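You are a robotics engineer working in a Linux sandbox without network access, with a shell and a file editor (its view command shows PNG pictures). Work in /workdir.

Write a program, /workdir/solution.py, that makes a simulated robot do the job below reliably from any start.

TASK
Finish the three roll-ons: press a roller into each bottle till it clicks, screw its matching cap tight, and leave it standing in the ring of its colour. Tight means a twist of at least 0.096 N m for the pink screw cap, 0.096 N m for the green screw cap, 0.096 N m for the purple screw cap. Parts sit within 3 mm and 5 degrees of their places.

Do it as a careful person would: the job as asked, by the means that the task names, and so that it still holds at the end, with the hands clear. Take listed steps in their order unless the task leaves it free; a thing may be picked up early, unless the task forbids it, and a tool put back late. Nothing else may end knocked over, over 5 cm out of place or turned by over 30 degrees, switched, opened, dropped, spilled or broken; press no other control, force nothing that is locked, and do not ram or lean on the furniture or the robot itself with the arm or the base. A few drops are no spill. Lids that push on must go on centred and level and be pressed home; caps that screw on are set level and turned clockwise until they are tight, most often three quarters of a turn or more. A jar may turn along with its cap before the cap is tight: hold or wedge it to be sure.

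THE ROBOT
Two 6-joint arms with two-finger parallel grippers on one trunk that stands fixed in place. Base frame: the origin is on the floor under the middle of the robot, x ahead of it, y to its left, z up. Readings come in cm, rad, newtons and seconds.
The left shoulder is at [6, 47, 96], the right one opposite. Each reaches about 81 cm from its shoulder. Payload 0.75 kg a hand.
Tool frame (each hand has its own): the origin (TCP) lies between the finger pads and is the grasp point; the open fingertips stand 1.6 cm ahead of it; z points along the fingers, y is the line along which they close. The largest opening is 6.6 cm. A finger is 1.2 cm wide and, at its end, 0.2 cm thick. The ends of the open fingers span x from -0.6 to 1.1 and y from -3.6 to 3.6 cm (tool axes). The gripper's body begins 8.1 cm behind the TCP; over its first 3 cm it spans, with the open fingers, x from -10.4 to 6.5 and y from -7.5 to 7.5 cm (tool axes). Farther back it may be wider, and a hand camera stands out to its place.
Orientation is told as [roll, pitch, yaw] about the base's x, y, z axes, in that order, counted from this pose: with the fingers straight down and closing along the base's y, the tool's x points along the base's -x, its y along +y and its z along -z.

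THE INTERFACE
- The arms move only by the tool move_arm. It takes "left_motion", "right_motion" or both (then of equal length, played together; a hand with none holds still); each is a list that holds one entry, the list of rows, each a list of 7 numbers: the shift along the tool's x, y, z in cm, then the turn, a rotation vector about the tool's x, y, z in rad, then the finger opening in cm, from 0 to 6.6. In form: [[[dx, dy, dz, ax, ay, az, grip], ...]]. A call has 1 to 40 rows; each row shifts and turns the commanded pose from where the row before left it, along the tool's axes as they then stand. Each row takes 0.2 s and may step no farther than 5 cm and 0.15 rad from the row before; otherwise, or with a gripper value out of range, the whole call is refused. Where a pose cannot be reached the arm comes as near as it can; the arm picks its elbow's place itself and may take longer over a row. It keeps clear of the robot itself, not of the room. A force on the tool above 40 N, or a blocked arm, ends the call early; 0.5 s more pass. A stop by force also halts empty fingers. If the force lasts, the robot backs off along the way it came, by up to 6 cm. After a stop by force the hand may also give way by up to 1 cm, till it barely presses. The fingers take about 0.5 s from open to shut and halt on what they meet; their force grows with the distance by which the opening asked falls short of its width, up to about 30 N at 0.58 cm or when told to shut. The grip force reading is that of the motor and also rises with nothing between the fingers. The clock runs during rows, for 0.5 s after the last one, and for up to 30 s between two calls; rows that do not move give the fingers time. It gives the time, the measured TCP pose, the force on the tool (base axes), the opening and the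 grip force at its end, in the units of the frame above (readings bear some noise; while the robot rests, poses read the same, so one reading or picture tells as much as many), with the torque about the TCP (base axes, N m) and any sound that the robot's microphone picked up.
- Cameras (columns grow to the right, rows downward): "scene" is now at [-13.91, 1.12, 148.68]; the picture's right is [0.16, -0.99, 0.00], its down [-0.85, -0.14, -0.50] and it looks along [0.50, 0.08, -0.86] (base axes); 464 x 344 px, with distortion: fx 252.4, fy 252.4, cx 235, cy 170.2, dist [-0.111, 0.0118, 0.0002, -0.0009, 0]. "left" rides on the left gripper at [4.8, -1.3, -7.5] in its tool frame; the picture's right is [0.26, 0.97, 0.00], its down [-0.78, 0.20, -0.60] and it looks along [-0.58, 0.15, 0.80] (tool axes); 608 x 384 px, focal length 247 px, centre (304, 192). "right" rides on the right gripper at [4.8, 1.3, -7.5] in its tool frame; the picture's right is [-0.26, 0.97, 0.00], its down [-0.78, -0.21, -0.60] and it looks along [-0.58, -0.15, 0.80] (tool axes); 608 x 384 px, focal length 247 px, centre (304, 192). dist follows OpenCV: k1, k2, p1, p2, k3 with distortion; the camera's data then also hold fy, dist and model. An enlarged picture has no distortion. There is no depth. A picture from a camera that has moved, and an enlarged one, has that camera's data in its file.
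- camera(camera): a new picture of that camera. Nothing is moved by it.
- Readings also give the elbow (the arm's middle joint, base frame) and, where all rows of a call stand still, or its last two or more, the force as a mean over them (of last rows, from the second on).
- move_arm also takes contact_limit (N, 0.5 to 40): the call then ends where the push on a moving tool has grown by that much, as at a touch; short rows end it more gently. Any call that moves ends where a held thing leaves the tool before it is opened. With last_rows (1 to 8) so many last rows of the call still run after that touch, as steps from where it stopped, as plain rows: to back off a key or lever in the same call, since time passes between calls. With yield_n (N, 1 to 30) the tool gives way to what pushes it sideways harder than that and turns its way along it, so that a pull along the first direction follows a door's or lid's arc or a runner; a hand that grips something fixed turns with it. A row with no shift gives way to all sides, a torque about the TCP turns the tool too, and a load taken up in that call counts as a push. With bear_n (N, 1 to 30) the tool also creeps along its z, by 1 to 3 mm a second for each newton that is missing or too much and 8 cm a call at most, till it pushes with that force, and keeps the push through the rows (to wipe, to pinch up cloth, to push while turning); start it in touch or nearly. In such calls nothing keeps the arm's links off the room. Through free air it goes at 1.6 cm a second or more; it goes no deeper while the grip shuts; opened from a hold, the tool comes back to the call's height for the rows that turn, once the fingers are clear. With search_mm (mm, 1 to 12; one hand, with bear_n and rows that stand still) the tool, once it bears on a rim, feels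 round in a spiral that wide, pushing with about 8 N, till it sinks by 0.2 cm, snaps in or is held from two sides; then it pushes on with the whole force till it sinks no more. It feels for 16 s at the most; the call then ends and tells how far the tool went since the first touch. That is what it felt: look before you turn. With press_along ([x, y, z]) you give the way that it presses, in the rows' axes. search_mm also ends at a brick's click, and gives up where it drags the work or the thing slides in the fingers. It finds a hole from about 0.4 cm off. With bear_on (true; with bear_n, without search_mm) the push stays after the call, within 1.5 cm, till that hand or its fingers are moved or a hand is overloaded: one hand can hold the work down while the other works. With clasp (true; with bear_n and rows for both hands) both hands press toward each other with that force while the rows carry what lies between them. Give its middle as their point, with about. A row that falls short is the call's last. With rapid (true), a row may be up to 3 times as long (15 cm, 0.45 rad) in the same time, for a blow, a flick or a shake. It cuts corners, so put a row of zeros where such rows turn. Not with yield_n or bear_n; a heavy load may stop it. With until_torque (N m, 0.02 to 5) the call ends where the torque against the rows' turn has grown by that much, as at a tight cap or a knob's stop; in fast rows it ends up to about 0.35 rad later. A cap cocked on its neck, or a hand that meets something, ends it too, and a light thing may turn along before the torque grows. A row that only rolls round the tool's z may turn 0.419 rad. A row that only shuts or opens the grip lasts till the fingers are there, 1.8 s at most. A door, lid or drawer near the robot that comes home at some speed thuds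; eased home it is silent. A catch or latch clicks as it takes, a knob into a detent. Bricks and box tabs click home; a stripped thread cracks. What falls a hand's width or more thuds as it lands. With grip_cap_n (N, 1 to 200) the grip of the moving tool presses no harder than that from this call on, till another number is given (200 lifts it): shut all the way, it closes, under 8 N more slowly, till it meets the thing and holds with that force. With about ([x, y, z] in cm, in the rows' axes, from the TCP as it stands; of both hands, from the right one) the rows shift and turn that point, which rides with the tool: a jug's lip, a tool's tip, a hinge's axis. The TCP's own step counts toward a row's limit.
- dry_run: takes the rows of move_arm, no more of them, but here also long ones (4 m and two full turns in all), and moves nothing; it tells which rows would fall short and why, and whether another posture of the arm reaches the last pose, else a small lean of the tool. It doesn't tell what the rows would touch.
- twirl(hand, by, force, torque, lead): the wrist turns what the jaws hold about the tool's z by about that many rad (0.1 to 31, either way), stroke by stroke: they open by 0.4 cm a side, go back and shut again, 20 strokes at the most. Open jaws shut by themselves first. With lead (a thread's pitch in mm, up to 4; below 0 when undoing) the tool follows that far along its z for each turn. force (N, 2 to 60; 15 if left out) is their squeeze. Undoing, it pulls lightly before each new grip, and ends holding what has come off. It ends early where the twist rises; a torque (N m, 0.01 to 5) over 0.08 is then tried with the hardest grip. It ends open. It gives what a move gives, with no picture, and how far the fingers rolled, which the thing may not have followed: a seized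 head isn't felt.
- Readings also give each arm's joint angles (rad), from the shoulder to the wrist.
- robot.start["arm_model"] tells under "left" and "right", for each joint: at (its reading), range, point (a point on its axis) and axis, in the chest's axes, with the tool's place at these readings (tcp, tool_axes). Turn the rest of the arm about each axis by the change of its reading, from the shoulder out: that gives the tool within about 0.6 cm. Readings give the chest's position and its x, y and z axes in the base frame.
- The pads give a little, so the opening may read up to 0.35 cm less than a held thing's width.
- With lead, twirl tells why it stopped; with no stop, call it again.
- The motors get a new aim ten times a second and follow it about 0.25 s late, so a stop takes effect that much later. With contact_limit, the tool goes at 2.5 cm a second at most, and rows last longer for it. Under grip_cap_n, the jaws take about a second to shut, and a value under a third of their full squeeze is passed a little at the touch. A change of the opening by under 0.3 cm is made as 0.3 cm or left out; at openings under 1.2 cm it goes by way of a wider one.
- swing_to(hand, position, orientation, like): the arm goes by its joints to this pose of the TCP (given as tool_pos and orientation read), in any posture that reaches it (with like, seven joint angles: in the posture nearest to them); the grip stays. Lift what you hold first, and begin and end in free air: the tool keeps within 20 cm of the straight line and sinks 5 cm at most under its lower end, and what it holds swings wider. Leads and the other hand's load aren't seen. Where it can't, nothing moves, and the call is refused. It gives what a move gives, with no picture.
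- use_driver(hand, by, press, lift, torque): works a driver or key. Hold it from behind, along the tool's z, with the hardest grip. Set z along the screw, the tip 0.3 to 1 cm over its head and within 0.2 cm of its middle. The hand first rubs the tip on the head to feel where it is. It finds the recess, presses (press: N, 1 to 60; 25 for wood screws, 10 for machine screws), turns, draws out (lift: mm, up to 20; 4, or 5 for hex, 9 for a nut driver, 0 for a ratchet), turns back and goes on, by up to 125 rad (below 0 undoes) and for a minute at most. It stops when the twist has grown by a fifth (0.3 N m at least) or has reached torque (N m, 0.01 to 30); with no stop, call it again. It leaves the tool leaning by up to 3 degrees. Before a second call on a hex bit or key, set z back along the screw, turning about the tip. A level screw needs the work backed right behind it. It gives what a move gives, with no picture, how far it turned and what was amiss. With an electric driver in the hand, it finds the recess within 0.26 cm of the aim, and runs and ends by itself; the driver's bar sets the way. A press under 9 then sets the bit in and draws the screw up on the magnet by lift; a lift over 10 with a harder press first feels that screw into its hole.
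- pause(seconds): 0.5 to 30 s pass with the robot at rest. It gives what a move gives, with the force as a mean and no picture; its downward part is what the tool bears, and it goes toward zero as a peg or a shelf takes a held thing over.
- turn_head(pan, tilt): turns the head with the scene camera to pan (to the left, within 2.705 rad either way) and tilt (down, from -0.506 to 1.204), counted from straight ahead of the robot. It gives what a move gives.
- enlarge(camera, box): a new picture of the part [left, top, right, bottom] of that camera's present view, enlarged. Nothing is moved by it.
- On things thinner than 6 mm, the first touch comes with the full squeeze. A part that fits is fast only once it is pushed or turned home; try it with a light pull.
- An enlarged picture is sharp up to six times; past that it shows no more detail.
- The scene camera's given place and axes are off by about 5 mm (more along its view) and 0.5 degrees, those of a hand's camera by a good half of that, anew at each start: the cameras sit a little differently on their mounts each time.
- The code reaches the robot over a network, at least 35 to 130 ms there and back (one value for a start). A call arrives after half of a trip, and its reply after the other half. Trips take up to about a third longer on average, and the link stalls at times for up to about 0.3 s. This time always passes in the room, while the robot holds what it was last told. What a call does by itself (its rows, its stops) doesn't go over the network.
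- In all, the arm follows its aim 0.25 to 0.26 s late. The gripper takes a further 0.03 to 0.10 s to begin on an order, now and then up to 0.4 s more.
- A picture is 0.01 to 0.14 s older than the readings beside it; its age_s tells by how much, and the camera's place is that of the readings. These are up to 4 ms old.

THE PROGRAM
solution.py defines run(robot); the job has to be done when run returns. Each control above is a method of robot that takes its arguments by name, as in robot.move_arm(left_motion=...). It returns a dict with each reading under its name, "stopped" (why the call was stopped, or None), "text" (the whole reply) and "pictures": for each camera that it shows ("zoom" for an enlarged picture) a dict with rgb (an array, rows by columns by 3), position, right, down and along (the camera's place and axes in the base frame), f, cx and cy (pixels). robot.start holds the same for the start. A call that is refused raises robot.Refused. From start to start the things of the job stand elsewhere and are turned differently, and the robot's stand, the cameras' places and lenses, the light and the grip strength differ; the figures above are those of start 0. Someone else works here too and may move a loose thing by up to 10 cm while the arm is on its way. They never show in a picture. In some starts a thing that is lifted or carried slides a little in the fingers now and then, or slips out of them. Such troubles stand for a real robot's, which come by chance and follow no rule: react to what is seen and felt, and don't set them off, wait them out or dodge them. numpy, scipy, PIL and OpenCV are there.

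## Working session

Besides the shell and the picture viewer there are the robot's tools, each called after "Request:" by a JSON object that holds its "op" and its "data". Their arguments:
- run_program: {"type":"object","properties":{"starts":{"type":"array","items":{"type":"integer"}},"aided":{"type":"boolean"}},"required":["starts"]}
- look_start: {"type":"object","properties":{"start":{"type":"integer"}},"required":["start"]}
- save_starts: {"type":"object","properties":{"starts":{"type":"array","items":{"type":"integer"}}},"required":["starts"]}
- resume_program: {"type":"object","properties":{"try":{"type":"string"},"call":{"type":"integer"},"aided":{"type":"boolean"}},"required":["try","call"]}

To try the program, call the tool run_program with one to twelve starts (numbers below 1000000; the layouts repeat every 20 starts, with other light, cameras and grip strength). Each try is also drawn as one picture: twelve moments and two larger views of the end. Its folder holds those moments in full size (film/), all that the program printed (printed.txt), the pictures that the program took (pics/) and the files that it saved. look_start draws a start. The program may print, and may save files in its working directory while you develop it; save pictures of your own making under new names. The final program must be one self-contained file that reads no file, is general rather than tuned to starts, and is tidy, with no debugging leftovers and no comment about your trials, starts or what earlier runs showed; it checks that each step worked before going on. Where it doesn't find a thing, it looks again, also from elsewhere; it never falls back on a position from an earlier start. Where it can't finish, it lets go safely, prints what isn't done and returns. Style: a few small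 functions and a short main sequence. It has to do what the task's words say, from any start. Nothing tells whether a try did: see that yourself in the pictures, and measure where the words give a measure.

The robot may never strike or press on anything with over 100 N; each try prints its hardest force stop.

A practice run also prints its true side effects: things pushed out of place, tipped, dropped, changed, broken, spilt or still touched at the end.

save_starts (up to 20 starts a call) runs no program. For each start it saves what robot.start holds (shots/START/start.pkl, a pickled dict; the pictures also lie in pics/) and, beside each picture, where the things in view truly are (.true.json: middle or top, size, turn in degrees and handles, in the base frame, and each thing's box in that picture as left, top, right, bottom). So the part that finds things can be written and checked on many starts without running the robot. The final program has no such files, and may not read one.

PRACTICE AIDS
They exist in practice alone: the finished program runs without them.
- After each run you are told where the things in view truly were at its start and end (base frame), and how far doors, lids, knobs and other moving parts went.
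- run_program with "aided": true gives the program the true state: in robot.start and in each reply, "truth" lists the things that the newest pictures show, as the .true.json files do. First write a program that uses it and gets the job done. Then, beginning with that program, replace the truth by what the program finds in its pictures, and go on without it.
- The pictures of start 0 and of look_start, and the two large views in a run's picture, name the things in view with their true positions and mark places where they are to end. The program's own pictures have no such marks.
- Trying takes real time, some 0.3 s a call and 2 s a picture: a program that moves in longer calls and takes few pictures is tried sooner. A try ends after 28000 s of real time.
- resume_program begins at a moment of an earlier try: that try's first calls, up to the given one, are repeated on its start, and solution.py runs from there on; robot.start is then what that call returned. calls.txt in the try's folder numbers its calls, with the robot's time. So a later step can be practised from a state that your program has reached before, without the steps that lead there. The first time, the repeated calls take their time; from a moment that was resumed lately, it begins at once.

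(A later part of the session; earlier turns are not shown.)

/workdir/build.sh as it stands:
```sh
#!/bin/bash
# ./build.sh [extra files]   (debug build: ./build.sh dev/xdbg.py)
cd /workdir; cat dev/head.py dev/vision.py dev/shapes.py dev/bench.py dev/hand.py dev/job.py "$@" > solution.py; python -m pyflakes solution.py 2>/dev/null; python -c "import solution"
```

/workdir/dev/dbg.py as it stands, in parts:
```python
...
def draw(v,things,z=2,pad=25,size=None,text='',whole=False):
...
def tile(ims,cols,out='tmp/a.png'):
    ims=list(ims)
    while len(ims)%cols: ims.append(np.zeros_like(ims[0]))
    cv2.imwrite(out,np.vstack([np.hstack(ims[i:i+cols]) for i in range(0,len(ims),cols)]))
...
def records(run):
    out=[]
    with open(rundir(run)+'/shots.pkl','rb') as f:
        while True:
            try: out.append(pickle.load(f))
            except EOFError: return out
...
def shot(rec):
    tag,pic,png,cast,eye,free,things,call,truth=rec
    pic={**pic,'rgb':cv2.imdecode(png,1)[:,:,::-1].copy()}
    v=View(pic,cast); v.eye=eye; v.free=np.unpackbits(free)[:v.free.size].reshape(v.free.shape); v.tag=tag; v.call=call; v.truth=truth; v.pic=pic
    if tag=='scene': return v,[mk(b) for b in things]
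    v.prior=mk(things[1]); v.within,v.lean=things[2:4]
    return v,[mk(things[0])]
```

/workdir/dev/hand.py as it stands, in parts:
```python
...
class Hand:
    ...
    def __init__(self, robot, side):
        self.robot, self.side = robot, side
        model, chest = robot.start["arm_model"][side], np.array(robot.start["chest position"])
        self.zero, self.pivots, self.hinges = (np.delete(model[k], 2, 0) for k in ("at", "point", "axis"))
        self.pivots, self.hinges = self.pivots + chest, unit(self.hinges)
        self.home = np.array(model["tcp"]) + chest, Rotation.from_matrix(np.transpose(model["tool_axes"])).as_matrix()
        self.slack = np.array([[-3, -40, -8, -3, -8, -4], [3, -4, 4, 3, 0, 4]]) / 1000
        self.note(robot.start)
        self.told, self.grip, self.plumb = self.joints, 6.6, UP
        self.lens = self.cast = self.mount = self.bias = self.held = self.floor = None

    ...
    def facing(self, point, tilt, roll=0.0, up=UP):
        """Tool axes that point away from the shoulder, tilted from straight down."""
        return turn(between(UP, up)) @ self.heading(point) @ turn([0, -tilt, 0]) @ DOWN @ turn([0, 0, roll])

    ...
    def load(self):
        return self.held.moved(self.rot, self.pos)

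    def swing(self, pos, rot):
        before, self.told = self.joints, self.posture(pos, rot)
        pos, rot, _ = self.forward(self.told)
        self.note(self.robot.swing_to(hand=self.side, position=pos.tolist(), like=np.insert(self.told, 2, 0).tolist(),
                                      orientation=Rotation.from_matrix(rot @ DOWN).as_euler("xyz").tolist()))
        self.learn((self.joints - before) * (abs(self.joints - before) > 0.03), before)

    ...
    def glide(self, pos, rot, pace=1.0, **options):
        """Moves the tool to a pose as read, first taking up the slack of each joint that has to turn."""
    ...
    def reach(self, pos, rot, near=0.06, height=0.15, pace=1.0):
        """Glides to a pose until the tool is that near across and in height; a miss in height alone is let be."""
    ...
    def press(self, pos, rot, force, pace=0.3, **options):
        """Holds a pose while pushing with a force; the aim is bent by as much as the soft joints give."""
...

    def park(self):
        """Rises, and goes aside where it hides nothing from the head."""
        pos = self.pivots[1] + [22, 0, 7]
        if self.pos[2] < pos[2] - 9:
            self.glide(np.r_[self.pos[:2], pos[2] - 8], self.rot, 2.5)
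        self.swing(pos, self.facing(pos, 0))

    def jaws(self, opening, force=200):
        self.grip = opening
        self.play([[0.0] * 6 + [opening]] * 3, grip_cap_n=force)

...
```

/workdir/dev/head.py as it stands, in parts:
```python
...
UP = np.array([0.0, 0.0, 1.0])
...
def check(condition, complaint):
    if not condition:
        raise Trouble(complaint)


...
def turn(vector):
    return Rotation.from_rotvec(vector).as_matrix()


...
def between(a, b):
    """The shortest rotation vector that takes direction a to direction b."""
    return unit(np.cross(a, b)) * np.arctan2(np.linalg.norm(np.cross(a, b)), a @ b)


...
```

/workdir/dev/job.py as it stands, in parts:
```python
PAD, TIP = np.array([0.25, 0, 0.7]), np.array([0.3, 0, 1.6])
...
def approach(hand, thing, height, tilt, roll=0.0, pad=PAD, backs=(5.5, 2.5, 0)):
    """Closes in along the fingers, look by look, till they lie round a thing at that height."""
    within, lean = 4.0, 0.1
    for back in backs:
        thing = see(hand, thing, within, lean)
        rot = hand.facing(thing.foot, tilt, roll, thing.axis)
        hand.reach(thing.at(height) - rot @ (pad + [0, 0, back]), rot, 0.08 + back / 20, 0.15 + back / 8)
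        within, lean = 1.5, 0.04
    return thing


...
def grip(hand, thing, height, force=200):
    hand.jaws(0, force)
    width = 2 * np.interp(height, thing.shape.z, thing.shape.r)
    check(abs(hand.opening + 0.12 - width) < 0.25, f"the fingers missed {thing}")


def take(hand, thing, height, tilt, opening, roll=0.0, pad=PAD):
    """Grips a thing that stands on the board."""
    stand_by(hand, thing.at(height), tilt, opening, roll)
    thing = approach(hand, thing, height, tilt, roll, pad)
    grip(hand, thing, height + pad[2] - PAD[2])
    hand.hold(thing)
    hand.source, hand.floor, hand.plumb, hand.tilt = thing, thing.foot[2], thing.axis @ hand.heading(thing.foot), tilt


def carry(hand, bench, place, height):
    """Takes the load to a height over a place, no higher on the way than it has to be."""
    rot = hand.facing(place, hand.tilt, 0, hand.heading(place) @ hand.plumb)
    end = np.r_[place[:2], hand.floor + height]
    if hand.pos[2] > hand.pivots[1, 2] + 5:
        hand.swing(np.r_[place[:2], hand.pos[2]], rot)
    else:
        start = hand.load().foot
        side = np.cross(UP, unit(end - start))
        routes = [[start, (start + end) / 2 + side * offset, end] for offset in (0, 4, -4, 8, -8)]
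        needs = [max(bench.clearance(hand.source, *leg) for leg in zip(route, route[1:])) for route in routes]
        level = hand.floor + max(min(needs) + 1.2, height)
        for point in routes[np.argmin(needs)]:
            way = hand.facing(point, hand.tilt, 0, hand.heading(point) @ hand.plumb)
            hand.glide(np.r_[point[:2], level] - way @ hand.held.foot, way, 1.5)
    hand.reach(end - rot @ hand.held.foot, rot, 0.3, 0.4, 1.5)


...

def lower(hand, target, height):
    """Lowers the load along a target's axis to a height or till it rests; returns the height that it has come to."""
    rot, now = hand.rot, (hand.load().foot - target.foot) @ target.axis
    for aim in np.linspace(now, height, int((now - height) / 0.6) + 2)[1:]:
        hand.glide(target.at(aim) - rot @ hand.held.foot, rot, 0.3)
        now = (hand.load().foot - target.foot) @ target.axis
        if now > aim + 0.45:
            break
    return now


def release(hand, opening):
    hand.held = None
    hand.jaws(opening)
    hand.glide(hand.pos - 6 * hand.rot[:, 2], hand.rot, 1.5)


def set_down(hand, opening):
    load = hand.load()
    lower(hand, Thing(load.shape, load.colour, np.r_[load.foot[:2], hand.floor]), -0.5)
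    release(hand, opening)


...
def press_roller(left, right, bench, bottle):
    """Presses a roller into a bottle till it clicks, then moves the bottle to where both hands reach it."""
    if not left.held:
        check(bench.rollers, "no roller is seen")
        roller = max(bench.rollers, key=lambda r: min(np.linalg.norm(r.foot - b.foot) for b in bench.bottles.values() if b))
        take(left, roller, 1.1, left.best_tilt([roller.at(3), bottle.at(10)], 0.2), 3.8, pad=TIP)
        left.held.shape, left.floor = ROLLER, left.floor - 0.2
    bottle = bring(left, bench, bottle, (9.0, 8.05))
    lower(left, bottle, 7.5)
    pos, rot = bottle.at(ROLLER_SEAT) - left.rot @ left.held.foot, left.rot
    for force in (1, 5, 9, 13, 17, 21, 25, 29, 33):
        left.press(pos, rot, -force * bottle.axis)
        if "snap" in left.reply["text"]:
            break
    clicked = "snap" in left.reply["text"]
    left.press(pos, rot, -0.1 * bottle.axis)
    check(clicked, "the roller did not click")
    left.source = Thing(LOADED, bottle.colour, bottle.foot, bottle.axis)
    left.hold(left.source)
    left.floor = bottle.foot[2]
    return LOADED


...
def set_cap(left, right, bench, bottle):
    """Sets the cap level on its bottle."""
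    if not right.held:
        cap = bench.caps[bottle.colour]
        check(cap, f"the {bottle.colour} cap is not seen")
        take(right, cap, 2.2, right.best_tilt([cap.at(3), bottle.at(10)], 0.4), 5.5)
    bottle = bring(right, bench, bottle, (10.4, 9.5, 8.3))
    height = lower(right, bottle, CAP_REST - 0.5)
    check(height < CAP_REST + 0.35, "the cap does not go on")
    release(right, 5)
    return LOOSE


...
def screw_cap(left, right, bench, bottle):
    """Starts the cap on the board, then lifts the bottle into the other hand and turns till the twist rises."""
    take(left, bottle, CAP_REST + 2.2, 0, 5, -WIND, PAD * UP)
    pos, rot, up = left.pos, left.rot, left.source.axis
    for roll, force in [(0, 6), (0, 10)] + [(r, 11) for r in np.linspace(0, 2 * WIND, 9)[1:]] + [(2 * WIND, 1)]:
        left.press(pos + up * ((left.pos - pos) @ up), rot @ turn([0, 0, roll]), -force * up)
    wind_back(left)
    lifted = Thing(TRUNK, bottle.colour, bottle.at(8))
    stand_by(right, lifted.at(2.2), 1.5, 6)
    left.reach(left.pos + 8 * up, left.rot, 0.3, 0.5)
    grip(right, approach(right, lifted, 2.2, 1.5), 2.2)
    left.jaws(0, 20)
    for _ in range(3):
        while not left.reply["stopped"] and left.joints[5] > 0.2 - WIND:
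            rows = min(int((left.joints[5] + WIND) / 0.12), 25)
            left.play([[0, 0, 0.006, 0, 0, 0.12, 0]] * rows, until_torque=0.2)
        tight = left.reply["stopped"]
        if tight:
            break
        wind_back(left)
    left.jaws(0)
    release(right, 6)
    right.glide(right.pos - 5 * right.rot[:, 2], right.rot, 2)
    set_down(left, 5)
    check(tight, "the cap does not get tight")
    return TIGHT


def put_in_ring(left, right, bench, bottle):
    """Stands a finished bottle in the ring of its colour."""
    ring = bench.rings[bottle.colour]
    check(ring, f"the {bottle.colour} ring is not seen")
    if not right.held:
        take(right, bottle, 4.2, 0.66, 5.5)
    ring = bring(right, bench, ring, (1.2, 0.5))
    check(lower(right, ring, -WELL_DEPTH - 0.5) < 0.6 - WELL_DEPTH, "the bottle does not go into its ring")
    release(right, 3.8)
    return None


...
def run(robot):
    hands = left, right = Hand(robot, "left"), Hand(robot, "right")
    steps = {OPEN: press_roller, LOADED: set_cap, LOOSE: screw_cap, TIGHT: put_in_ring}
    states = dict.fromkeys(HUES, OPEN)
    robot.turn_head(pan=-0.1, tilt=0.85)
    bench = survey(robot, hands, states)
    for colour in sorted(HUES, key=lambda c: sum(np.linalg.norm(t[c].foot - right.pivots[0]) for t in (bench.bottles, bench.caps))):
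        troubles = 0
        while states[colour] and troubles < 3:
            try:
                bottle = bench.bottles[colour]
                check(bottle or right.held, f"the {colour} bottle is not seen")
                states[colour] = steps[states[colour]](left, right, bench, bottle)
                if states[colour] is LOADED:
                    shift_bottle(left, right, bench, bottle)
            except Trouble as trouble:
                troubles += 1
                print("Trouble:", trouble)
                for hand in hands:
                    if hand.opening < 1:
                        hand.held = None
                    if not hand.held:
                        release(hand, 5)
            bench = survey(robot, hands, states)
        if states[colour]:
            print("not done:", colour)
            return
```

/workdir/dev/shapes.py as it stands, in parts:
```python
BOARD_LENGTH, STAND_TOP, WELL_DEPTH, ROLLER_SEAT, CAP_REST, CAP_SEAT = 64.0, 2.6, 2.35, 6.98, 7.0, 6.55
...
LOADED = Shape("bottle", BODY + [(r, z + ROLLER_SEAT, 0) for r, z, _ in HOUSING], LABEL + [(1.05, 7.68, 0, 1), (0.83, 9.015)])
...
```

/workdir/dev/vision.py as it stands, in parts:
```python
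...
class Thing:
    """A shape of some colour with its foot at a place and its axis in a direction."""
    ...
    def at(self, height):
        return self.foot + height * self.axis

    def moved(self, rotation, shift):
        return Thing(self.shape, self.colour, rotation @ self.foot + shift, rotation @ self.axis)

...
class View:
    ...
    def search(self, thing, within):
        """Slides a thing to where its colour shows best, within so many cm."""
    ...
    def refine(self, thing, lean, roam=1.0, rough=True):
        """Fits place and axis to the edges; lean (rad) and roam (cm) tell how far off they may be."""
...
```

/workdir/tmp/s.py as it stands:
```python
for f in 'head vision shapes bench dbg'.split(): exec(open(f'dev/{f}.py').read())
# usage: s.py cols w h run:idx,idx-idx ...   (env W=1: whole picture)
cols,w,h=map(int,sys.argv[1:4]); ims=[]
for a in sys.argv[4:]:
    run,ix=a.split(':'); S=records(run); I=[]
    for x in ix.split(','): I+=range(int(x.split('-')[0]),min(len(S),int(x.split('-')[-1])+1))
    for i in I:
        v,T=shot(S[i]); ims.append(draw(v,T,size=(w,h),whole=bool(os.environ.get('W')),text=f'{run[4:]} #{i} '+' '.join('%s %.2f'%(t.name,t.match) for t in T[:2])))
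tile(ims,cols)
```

Request:
{"op": "run_program", "data": {"starts": [0], "aided": true}}

```text
start 0: the program ran to its end; ended at 99 s after 75 calls; force stops 0; side effects: none; picture: runs/020_start0/film.png
truly, at the start (base frame, cm): counter stand middle [56.5, -4.4, 76.2], turned -47.0 degrees; rose bottle middle [40.4, 16.8, 78.7], turned -47.0 degrees; mint bottle middle [48.2, 8.3, 78.7], turned -47.0 degrees; lavender bottle middle [39.5, 8.2, 78.7], turned -47.0 degrees; roller middle [30.0, 5.2, 76.4], turned -47.0 degrees; pink screw cap middle [64.0, -28.1, 76.6], turned -47.0 degrees; roller middle [33.7, 1.1, 76.4], turned -47.0 degrees; green screw cap middle [73.4, -22.8, 76.6], turned -47.0 degrees; roller middle [37.5, -2.9, 76.4], turned -47.0 degrees; purple screw cap middle [64.0, -19.2, 76.6], turned -47.0 degrees; roll-on kit board middle [53.9, -6.8, 74.9], turned -47.0 degrees
truly, at the end (base frame, cm): counter stand middle [56.6, -4.4, 76.2], turned -47.0 degrees; rose bottle middle [40.5, 16.8, 78.7], turned -47.0 degrees; mint bottle middle [48.3, 8.4, 78.7], turned -47.0 degrees; lavender bottle middle [39.6, 8.2, 78.7], turned -47.0 degrees; roller middle [30.1, 5.2, 76.4], turned -47.0 degrees; pink screw cap middle [64.0, -28.1, 76.6], turned -47.0 degrees; roller middle [33.8, 1.2, 76.4], turned -47.0 degrees; green screw cap middle [73.5, -22.8, 76.6], turned -47.0 degrees; roller middle [37.5, -2.8, 76.4], turned -48.0 degrees; purple screw cap middle [64.1, -19.2, 76.6], turned -47.0 degrees
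 27.88 -46.85 108.54] q [1.92 1.69 0.  ] lead [ -3   0 -11   2  -5  -4] F [-2.5, -1.3, -3.7] Tz -0.01 op 5.0 
  #4 c32 survey level 74.5 OPEpu[39.   8.2] 0.38 OPEgr[47.7  8.4] 0.41 OPEpi[39.9 16.8] 0.32 CAPpu[ 63.6 -19.2] 0.69 CAPgr[ 73.1 -22.7] 0.59 CAPpi[ 63.5 -28. ] 0.70 RINpu[59.9 -8.3] 0.17 RINgr[56.1 -4.4] 0.28 RINpi[52.4 -0.4] 0.32 CUPwh[33.   1.2] 0.27 CUPwh[29.3  5.2] 0.26 CUPwh[36.8 -2.9] 0.26
== press_roller call 32 cpu 4 the purple bottle
  #5 c36 l CUPPED white m 0.76 foot [37.88 -3.22 74.84] ax [-0.06 -0.02] moved [ 1.09 -0.3   0.13] tool [-0.95  0.78 11.87]
  #6 c38 l CUPPED white m 0.84 foot [37.67 -3.45 74.82] ax [-0.06 -0.02] moved [-0.21 -0.22 -0.01] tool [ 0.73 -0.39  8.26]
  #7 c40 l CUPPED white m 0.83 foot [37.51 -3.48 74.82] ax [-0.06 -0.02] moved [-0.16 -0.03 -0.  ] tool [ 0.81 -0.13  5.23]
Trouble: the fingers missed the white roller
    release l t 60.4 pos [36.13 -2.29 82.44] q [1.12 1.02 0.06] lead [  3 -45  -9   2   9   0] F [5.8, -8.8, -3.0] Tz 0.0 op 5.04 
    release r t 63.5 pos [ 27.9  -46.87 108.56] q [1.92 1.69 0.  ] lead [ -2   3 -13   3  -2  -3] F [-3.0, 0.7, -4.9] Tz -0.01 op 5.0 
  #8 c53 survey level 74.6 OPEpu[39.   8.2] 0.34 OPEgr[47.8  8.4] 0.36 OPEpi[40.  16.8] 0.25 CAPpu[ 63.5 -19.1] 0.74 CAPgr[ 73.  -22.7] 0.66 CAPpi[ 63.6 -28. ] 0.76 RINpu[59.7 -8.3] 0.38 RINgr[56.1 -4.4] 0.49 RINpi[52.4 -0.4] 0.38 CUPwh[29.3  5.2] 0.29 CUPwh[33.   1.2] 0.26 CUPwh[36.7 -2.9] 0.25
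== press_roller call 53 cpu 6 the purple bottle
  #9 c57 l CUPPED white m 0.79 foot [37.92 -3.23 74.68] ax [-0.07  0.01] moved [ 1.25 -0.34 -0.14] tool [-0.78  0.79 12.26]
  #10 c59 l CUPPED white m 0.85 foot [37.68 -3.46 74.81] ax [-0.06  0.01] moved [-0.24 -0.23  0.13] tool [ 0.34 -0.38  7.94]
  #11 c61 l CUPPED white m 0.83 foot [37.53 -3.49 74.83] ax [-0.06  0.01] moved [-0.15 -0.03  0.02] tool [ 0.69 -0.13  5.13]
Trouble: the fingers missed the white roller
    release l t 90.7 pos [36.23 -2.26 82.31] q [1.17 0.96 0.03] lead [  4 -53   2  -1   5   5] F [4.5, -8.6, -2.2] Tz -0.05 op 5.0 
    release r t 93.8 pos [ 28.1  -46.85 108.52] q [1.92 1.68 0.  ] lead [ -2   1 -14   0   3  -5] F [-3.3, -0.2, -4.5] Tz -0.02 op 5.0 
  #12 c75 survey level 74.5 OPEpu[39.1  8.3] 0.36 OPEgr[47.8  8.4] 0.40 OPEpi[40.  16.8] 0.29 CAPpu[ 63.7 -19.2] 0.72 CAPgr[ 73.1 -22.7] 0.63 CAPpi[ 63.7 -28. ] 0.77 RINpu[59.8 -8.3] 0.27 RINgr[56.1 -4.4] 0.42 RINpi[52.4 -0.4] 0.36 CUPwh[29.4  5.2] 0.26 CUPwh[33.   1.2] 0.26 CUPwh[36.8 -2.8] 0.25
not done: purple
cpu 9 calls 75
```

```bash
cd /workdir && python - <<'EOF'
s=open('dev/job.py').read()
s=s.replace("grip(hand, thing, height + pad[2] - PAD[2])","grip(hand, thing, height)")
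s=s.replace('''        hand.reach(thing.at(height) - rot @ (pad + [0, 0, back]), rot, 0.08 + back / 20, 0.15 + back / 8)
        within, lean = 1.5, 0.04
    return thing
''','''        way = thing.at(height) - rot @ (pad + [0, 0, back]) - hand.pos
        drift = turn(between(thing.axis, UP)) @ way - way
        hand.reach(hand.pos + way + drift, rot, 0.08 + back / 20, 0.15 + back / 8)
        thing, within, lean = thing.moved(np.eye(3), drift), 1.5, 0.04
    return thing
''')
a,b=s.index('def lower('),s.index('def release(')
s=s[:a]+'''def lower(hand, depth):
    """Lowers the hand by so much or till its load rests; returns how far it has stayed above that."""
    end, rot = hand.pos - UP * depth, hand.rot
    for rest in np.linspace(depth, 0, int(depth / 0.6) + 2)[1:]:
        hand.glide(end + UP * rest, rot, 0.3)
        if hand.pos[2] > end[2] + rest + 0.45:
            break
    return hand.pos[2] - end[2]


'''+s[b:]
s=s.replace('''    load = hand.load()
    lower(hand, Thing(load.shape, load.colour, np.r_[load.foot[:2], hand.floor]), -0.5)
''','''    lower(hand, hand.load().foot[2] - hand.floor + 0.5)
''')
s=s.replace('''    lower(left, bottle, 7.5)
    pos, rot = bottle.at(ROLLER_SEAT) - left.rot @ left.held.foot, left.rot
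''','''    pos, rot = left.pos - UP * (left.load().foot - bottle.at(ROLLER_SEAT))[2], left.rot
    lower(left, 0.55)
''').replace('-force * bottle.axis','-force * UP').replace('-0.1 * bottle.axis','-0.1 * UP')
s=s.replace('''    height = lower(right, bottle, CAP_REST - 0.5)
    check(height < CAP_REST + 0.35, "the cap does not go on")
''','''    check(lower(right, (right.load().foot - bottle.at(CAP_REST))[2] + 0.5) < 0.85, "the cap does not go on")
''')
s=s.replace('''    pos, rot, up = left.pos, left.rot, left.source.axis
''','''    pos, rot = left.pos, left.rot
''').replace("left.press(pos + up * ((left.pos - pos) @ up), rot @ turn([0, 0, roll]), -force * up)","left.press(np.r_[pos[:2], left.pos[2]], rot @ turn([0, 0, roll]), -force * UP)").replace("left.pos + 8 * up","left.pos + 8 * UP")
s=s.replace('''check(lower(right, ring, -WELL_DEPTH - 0.5) < 0.6 - WELL_DEPTH,''','''check(lower(right, (right.load().foot - ring.foot)[2] + WELL_DEPTH + 0.5) < 1.2,''')
s=s.replace("                    if not hand.held:\n                        release(hand, 5)","                    if not hand.held and not hand.parked():\n                        release(hand, 5)")
s=s.replace("if hand.pos[2] > hand.pivots[1, 2] + 5:","if hand.parked():")
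open('dev/job.py','w').write(s)
s=open('dev/hand.py').read()
a,b=s.index('    def park('),s.index('    def jaws(')
s=s[:a]+'''    def parked(self):
        return np.linalg.norm(self.pos - self.rest) < 3

    def park(self):
        """Rises, and goes aside where it hides nothing from the head."""
        if self.pos[2] < self.rest[2] - 10:
            self.glide(np.r_[self.pos[:2], self.rest[2] - 9], self.rot, 2.5)
        if not self.parked():
            self.swing(self.rest, self.facing(self.rest, 0))

'''+s[b:]
s=s.replace("        self.slack = np","        self.rest = self.pivots[1] + [22, 0, 7]\n        self.slack = np")
open('dev/hand.py','w').write(s)
EOF
./build.sh dev/xdbg.py
```

```text
(no output)
```

Request:
{"op": "run_program", "data": {"starts": [0], "aided": true}}

```text
start 0: the program crashed; ended at 117 s after 81 calls; force stops 0; side effects: cap purple is still touched; picture: runs/021_start0/film.png
truly, at the start (base frame, cm): counter stand middle [56.5, -4.4, 76.2], turned -47.0 degrees; rose bottle middle [40.4, 16.8, 78.7], turned -47.0 degrees; mint bottle middle [48.2, 8.3, 78.7], turned -47.0 degrees; lavender bottle middle [39.5, 8.2, 78.7], turned -47.0 degrees; roller middle [30.0, 5.2, 76.4], turned -47.0 degrees; pink screw cap middle [64.0, -28.1, 76.6], turned -47.0 degrees; roller middle [33.7, 1.1, 76.4], turned -47.0 degrees; green screw cap middle [73.4, -22.8, 76.6], turned -47.0 degrees; roller middle [37.5, -2.9, 76.4], turned -47.0 degrees; purple screw cap middle [64.0, -19.2, 76.6], turned -47.0 degrees; roll-on kit board middle [53.9, -6.8, 74.9], turned -47.0 degrees
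truly, at the end (base frame, cm): counter stand middle [56.5, -4.4, 76.2], turned -47.0 degrees; rose bottle middle [40.4, 16.8, 78.7], turned -47.0 degrees; mint bottle middle [48.2, 8.3, 78.7], turned -47.0 degrees; lavender bottle middle [42.0, 12.7, 76.5], turned -31.0 degrees; roller middle [30.0, 5.2, 76.4], turned -47.0 degrees; pink screw cap middle [64.0, -28.1, 76.6], turned -47.0 degrees; roller middle [33.7, 1.1, 76.4], turned -47.0 degrees; green screw cap middle [73.4, -22.8, 76.6], turned -47.0 degrees; roller middle [44.3, 16.5, 76.5], turned -31.0 degrees; purple screw cap middle [27.7, -46.9, 101.3], turned -74.0 degrees
.01] moved [ 0.13 -0.31  0.28] tool [ 0.51 -0.32 12.51]
  #12 c65 r CAP purple m 0.97 foot [ 63.8  -19.45  74.88] ax [0.02 0.01] moved [ 0.02 -0.01  0.01] tool [1.13 0.17 8.26]
  #13 c67 r CAP purple m 0.96 foot [ 63.87 -19.41  74.86] ax [0.02 0.01] moved [ 0.    0.02 -0.05] tool [1.23 0.08 5.24]
    grip r t 93.7 pos [ 64.   -19.25  77.86] q [ 0.89  0.85 -0.01] lead [  1 -11  -7   2  -5   0] F [-10.8, -4.9, 1.6] Tz -0.02 op 2.72 
    carry r t 105.8 pos [33.19  5.32 89.65] q [ 1.2   0.92 -0.01] lead [  2  -5 -15   1  -2   0] F [-3.9, -7.8, 0.9] Tz -0.02 op 2.72 
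  #14 c74 r CAP purple m 0.92 foot [33.18  5.19 86.64] ax [0.01 0.02] moved [-0.08  0.07 -0.03] tool [1.2  0.   2.76]
  #15 c74 r LOADED purple m 0.75 foot [40.33  7.98 73.14] ax [0.08 0.05] moved [ 1.31 -0.06 -1.9 ] tool [ 0.83 -5.05 17.44] rel [-8.24 -3.4  12.72]
  #16 c77 r CAP purple m 0.97 foot [41.26  8.43 83.46] ax [0.08 0.04] moved [ 0. -0.  0.] tool [1.2  0.   2.76]
  #17 c77 r LOADED purple m 0.38 foot [39.89  8.85 73.1 ] ax [0.09 0.03] moved [-0.44  0.87 -0.04] tool [ 4.77  0.87 12.54] rel [ 0.43 -0.76 10.42]
Trouble: the purple bottle is not seen where it was
  #18 c81 survey level 74.5 OPEgr[47.7  8.4] 0.38 OPEpi[39.7 16.7] 0.29 CAPgr[ 73.1 -22.8] 0.63 CAPpi[ 63.6 -28. ] 0.74 RINpu[59.8 -8.4] 0.30 RINgr[56.1 -4.4] 0.42 RINpi[52.4 -0.4] 0.39 CUPwh[32.9  1.1] 0.26 CUPwh[29.2  5.2] 0.24
        true lavender bottle [42.0, 12.7, 76.5] yaw -31.0 tilt 90
        true purple screw cap [27.7, -46.9, 101.3] yaw -74.0 tilt 23
== set_cap call 81 cpu 10
Traceback (most recent call last):
  File "solution.py", line 873, in run
    def run(robot): _run(Spy(robot)); print('cpu %.0f' % time.process_time(), 'calls', DBG.calls)
                    ~~~~^^^^^^^^^^^^
  File "solution.py", line 791, in run
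    states[colour] = steps[states[colour]](left, right, bench, bottle)
                     ~~~~~~~~~~~~~~~~~~~~~^^^^^^^^^^^^^^^^^^^^^^^^^^^^
  File "solution.py", line 854, in g
    r = f(*a, **k)
  File "solution.py", line 714, in set_cap
    bottle = bring(right, bench, bottle, (10.4, 9.5, 8.3))
  File "solution.py", line 626, in bring
    ahead, aside, _ = hand.heading(target.foot).T
                                   ^^^^^^^^^^^
AttributeError: 'NoneType' object has no attribute 'foot'
```

```bash
cd /workdir && cut -c1-200 runs/021_start0/printed.txt | head -120
```

```text
  #0 c5 survey level 74.5 OPEpu[39.1  8.2] 0.34 OPEgr[47.7  8.4] 0.38 OPEpi[39.9 16.8] 0.27 CAPpu[ 63.8 -19.2] 0.70 CAPgr[ 73.1 -22.7] 0.67 CAPpi[ 63.6 -28. ] 0.76 RINpu[59.8 -8.3] 0.36 RINgr[56.1 -4.
== press_roller call 5 cpu 2 the purple bottle
  #1 c11 l CUPPED white m 0.77 foot [37.85 -3.24 74.75] ax [-0.06 -0.  ] moved [ 1.1  -0.32 -0.03] tool [-0.71  0.74 12.18]
  #2 c13 l CUPPED white m 0.87 foot [37.58 -3.47 74.79] ax [-0.05 -0.  ] moved [-0.06 -0.23  0.1 ] tool [ 0.45 -0.15  8.13]
  #3 c15 l CUPPED white m 0.83 foot [37.46 -3.47 74.79] ax [-0.05 -0.  ] moved [0.02 0.   0.02] tool [ 0.64 -0.01  5.13]
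    grip l t 30.2 pos [37.17 -3.46 77.44] q [1.06 0.93 0.05] lead [ 2 -9 -7 -3 -3 -3] F [-3.1, 4.2, 2.6] Tz -0.01 op 1.92 
    carry l t 38.2 pos [32.73 10.18 86.94] q [1.8  0.78 0.06] lead [ 0 -4  2  1 -5  4] F [-0.3, -1.6, 1.9] Tz -0.03 op 1.92 
  #4 c29 l ROLLER white m 0.81 foot [32.96 10.12 84.29] ax [-0.06 -0.05] moved [ 0.04 -0.04  0.03] tool [0.42 0.05 2.61]
  #5 c29 l OPEN purple m 0.51 foot [40.19  7.56 74.16] ax [-0.01 -0.01] moved [ 1.13 -0.67 -0.37] tool [-3.4   3.91 14.09] rel [-7.16  2.67 10.14]
  #6 c33 l ROLLER white m 0.76 foot [40.08  7.42 83.03] ax [0.02 0.  ] moved [-0.02 -0.04 -0.02] tool [0.4  0.01 2.64]
  #7 c33 l OPEN purple m 0.80 foot [39.62  8.03 74.62] ax [-0.03 -0.03] moved [-0.57  0.47  0.46] tool [ 2.97  0.19 10.68] rel [ 0.73 -0.38  8.41]
  #8 c35 l ROLLER white m 0.80 foot [39.36  7.9  82.51] ax [-0.04 -0.04] moved [0.   0.03 0.02] tool [0.42 0.03 2.61]
  #9 c35 l OPEN purple m 0.79 foot [39.63  7.87 74.7 ] ax [-0.03 -0.02] moved [ 0.01 -0.15  0.08] tool [ 1.99 -0.03 10.27] rel [-0.    0.19  7.81]
    lower -0.03 l t 60.2 pos [39.23  7.68 84.79] q [ 1.54  0.83 -0.05] lead [ 1 -3 -5  2  1 -1] F [0.6, -0.9, 3.0] Tz 0.0 op 1.92 
    press 1 l t 61.7 pos [39.23  7.76 84.39] q [ 1.54  0.83 -0.05] lead [ 3  0 -9 -5  0  9] F [-3.4, 4.5, 3.6] Tz -0.01 op 1.92 
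    press 5 l t 62.9 pos [39.25  7.73 84.38] q [ 1.54  0.83 -0.05] lead [ 3  6 -4 -3  3  9] F [1.0, 0.3, 7.8] Tz 0.0 op 1.92 
    press 9 l t 64.2 pos [39.22  7.76 84.36] q [ 1.54  0.83 -0.04] lead [ 3 13  0 -2  6  6] F [-0.1, 1.8, 11.9] Tz 0.0 op 1.92 
    press 13 l t 65.4 pos [39.19  7.78 84.36] q [ 1.53  0.83 -0.05] lead [ 3 18  6 -4  4  9] F [2.4, -1.9, 14.1] Tz 0.0 op 1.92 
    press 17 l t 66.6 pos [39.2   7.77 84.34] q [ 1.54  0.83 -0.04] lead [ 3 25 11 -4  6  7] F [3.1, -2.7, 19.1] Tz 0.01 op 1.92 
    ! 50 move_arm t 67.8 heard: snap
    press 21 l t 67.8 pos [39.22  7.76 84.25] q [ 1.54  0.82 -0.04] lead [ 3 30 14 -3 10  9] F [5.7, -5.8, 24.5] Tz 0.0 op 1.92 heard: snap
    press 0 l t 70.7 pos [39.26  7.67 84.29] q [ 1.54  0.82 -0.04] lead [ 1 -7 -3 -2 -8  4] F [0.4, -1.0, 0.9] Tz 0.0 op 1.92 
== shift_bottle call 51 cpu 5 the purple bottle
    release l t 74.3 pos [38.32  8.74 90.07] q [ 1.54  0.94 -0.04] lead [  3 -45  -6   0   4   1] F [2.8, -3.4, -1.6] Tz -0.06 op 4.52 
  #10 c57 survey level 74.5 LOApu[39.  8.] 0.40 OPEgr[47.7  8.4] 0.34 OPEpi[39.9 16.8] 0.31 CAPpu[ 63.6 -19.2] 0.67 CAPgr[ 73.1 -22.8] 0.65 CAPpi[ 63.5 -28. ] 0.76 RINpu[59.8 -8.3] 0.22 RINgr[56.1 -4.
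== set_cap call 57 cpu 7 the purple bottle
  #11 c63 r CAP purple m 0.98 foot [ 63.71 -19.49  74.81] ax [0.02 0.01] moved [ 0.13 -0.31  0.28] tool [ 0.51 -0.32 12.51]
  #12 c65 r CAP purple m 0.97 foot [ 63.8  -19.45  74.88] ax [0.02 0.01] moved [ 0.02 -0.01  0.01] tool [1.13 0.17 8.26]
  #13 c67 r CAP purple m 0.96 foot [ 63.87 -19.41  74.86] ax [0.02 0.01] moved [ 0.    0.02 -0.05] tool [1.23 0.08 5.24]
    grip r t 93.7 pos [ 64.   -19.25  77.86] q [ 0.89  0.85 -0.01] lead [  1 -11  -7   2  -5   0] F [-10.8, -4.9, 1.6] Tz -0.02 op 2.72 
    carry r t 105.8 pos [33.19  5.32 89.65] q [ 1.2   0.92 -0.01] lead [  2  -5 -15   1  -2   0] F [-3.9, -7.8, 0.9] Tz -0.02 op 2.72 
  #14 c74 r CAP purple m 0.92 foot [33.18  5.19 86.64] ax [0.01 0.02] moved [-0.08  0.07 -0.03] tool [1.2  0.   2.76]
  #15 c74 r LOADED purple m 0.75 foot [40.33  7.98 73.14] ax [0.08 0.05] moved [ 1.31 -0.06 -1.9 ] tool [ 0.83 -5.05 17.44] rel [-8.24 -3.4  12.72]
  #16 c77 r CAP purple m 0.97 foot [41.26  8.43 83.46] ax [0.08 0.04] moved [ 0. -0.  0.] tool [1.2  0.   2.76]
  #17 c77 r LOADED purple m 0.38 foot [39.89  8.85 73.1 ] ax [0.09 0.03] moved [-0.44  0.87 -0.04] tool [ 4.77  0.87 12.54] rel [ 0.43 -0.76 10.42]
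Trouble: the purple bottle is not seen where it was
  #18 c81 survey level 74.5 OPEgr[47.7  8.4] 0.38 OPEpi[39.7 16.7] 0.29 CAPgr[ 73.1 -22.8] 0.63 CAPpi[ 63.6 -28. ] 0.74 RINpu[59.8 -8.4] 0.30 RINgr[56.1 -4.4] 0.42 RINpi[52.4 -0.4] 0.39 CUPwh[32.9  1.
        true lavender bottle [42.0, 12.7, 76.5] yaw -31.0 tilt 90
        true purple screw cap [27.7, -46.9, 101.3] yaw -74.0 tilt 23
== set_cap call 81 cpu 10
Traceback (most recent call last):
  File "solution.py", line 873, in run
    def run(robot): _run(Spy(robot)); print('cpu %.0f' % time.process_time(), 'calls', DBG.calls)
                    ~~~~^^^^^^^^^^^^
  File "solution.py", line 791, in run
    states[colour] = steps[states[colour]](left, right, bench, bottle)
                     ~~~~~~~~~~~~~~~~~~~~~^^^^^^^^^^^^^^^^^^^^^^^^^^^^
  File "solution.py", line 854, in g
    r = f(*a, **k)
  File "solution.py", line 714, in set_cap
    bottle = bring(right, bench, bottle, (10.4, 9.5, 8.3))
  File "solution.py", line 626, in bring
    ahead, aside, _ = hand.heading(target.foot).T
                                   ^^^^^^^^^^^
AttributeError: 'NoneType' object has no attribute 'foot'
```

```bash
cd /workdir && W=1 python tmp/s.py 3 560 354 021_start0:5,7,9,15,17,18; wc -l solution.py
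```

```text
873 solution.py
```

View /workdir/tmp/a.png

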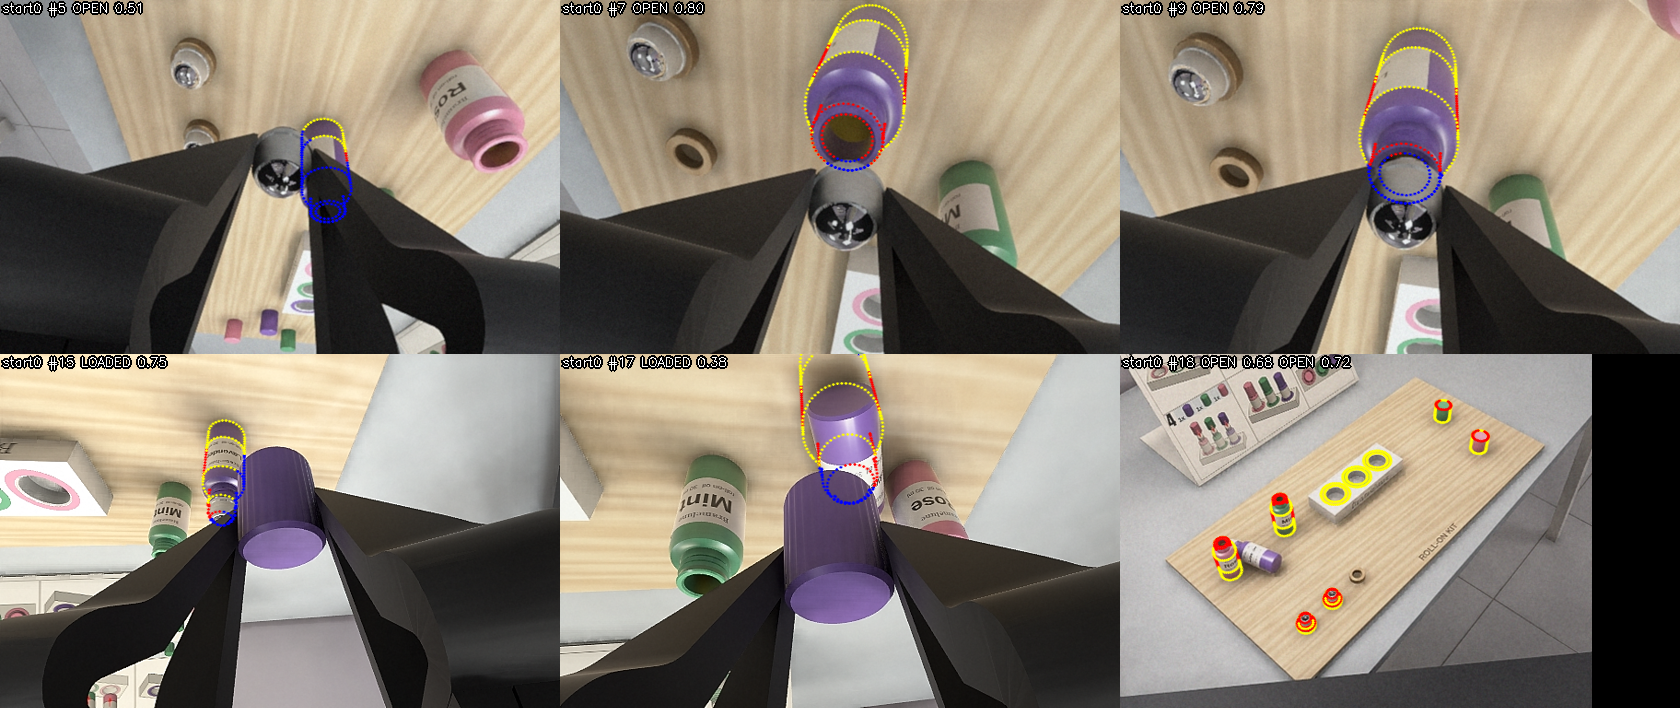

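```bash
cd /workdir && cat > tmp/v.py <<'EOF'
for f in 'head vision shapes bench dbg'.split(): exec(open(f'dev/{f}.py').read())
S=records('021_start0'); v,T=shot(S[15]); print(v.f,v.eye,v.prior.foot,v.prior.axis,T[0].foot,T[0].axis)
ims=[draw(v,T,size=(400,700))]
s=v.search(v.prior,3.5); print('search',s.foot,s.match); ims.append(draw(v,[s],size=(400,700)))
for dz in (0,.8):
    p=v.eye+(T[0].at(4)-v.eye)*(v.eye[2]-78.8-dz)/(v.eye[2]-T[0].at(4)[2]); t=v.refine(Thing(LOADED,'purple',p-v.prior.axis*4,v.prior.axis),.03,.3); print(t.foot,t.axis,t.match); ims.append(draw(v,[t],size=(400,700)))
tile(ims,4)
EOF
python tmp/v.py
```

```text
272.2 [28.92 -0.27 94.43] [39.02  8.04 75.03] [0.01 0.02 1.  ] [40.33  7.98 73.14] [0.08 0.05 1.  ]
search [41.24  8.14 72.72] 0.37736668761989606
[39.61  7.43 74.84] [0.   0.02 1.  ] 0.8118811881188119
[38.87  7.17 75.64] [0.02 0.   1.  ] 0.6237623762376238
```

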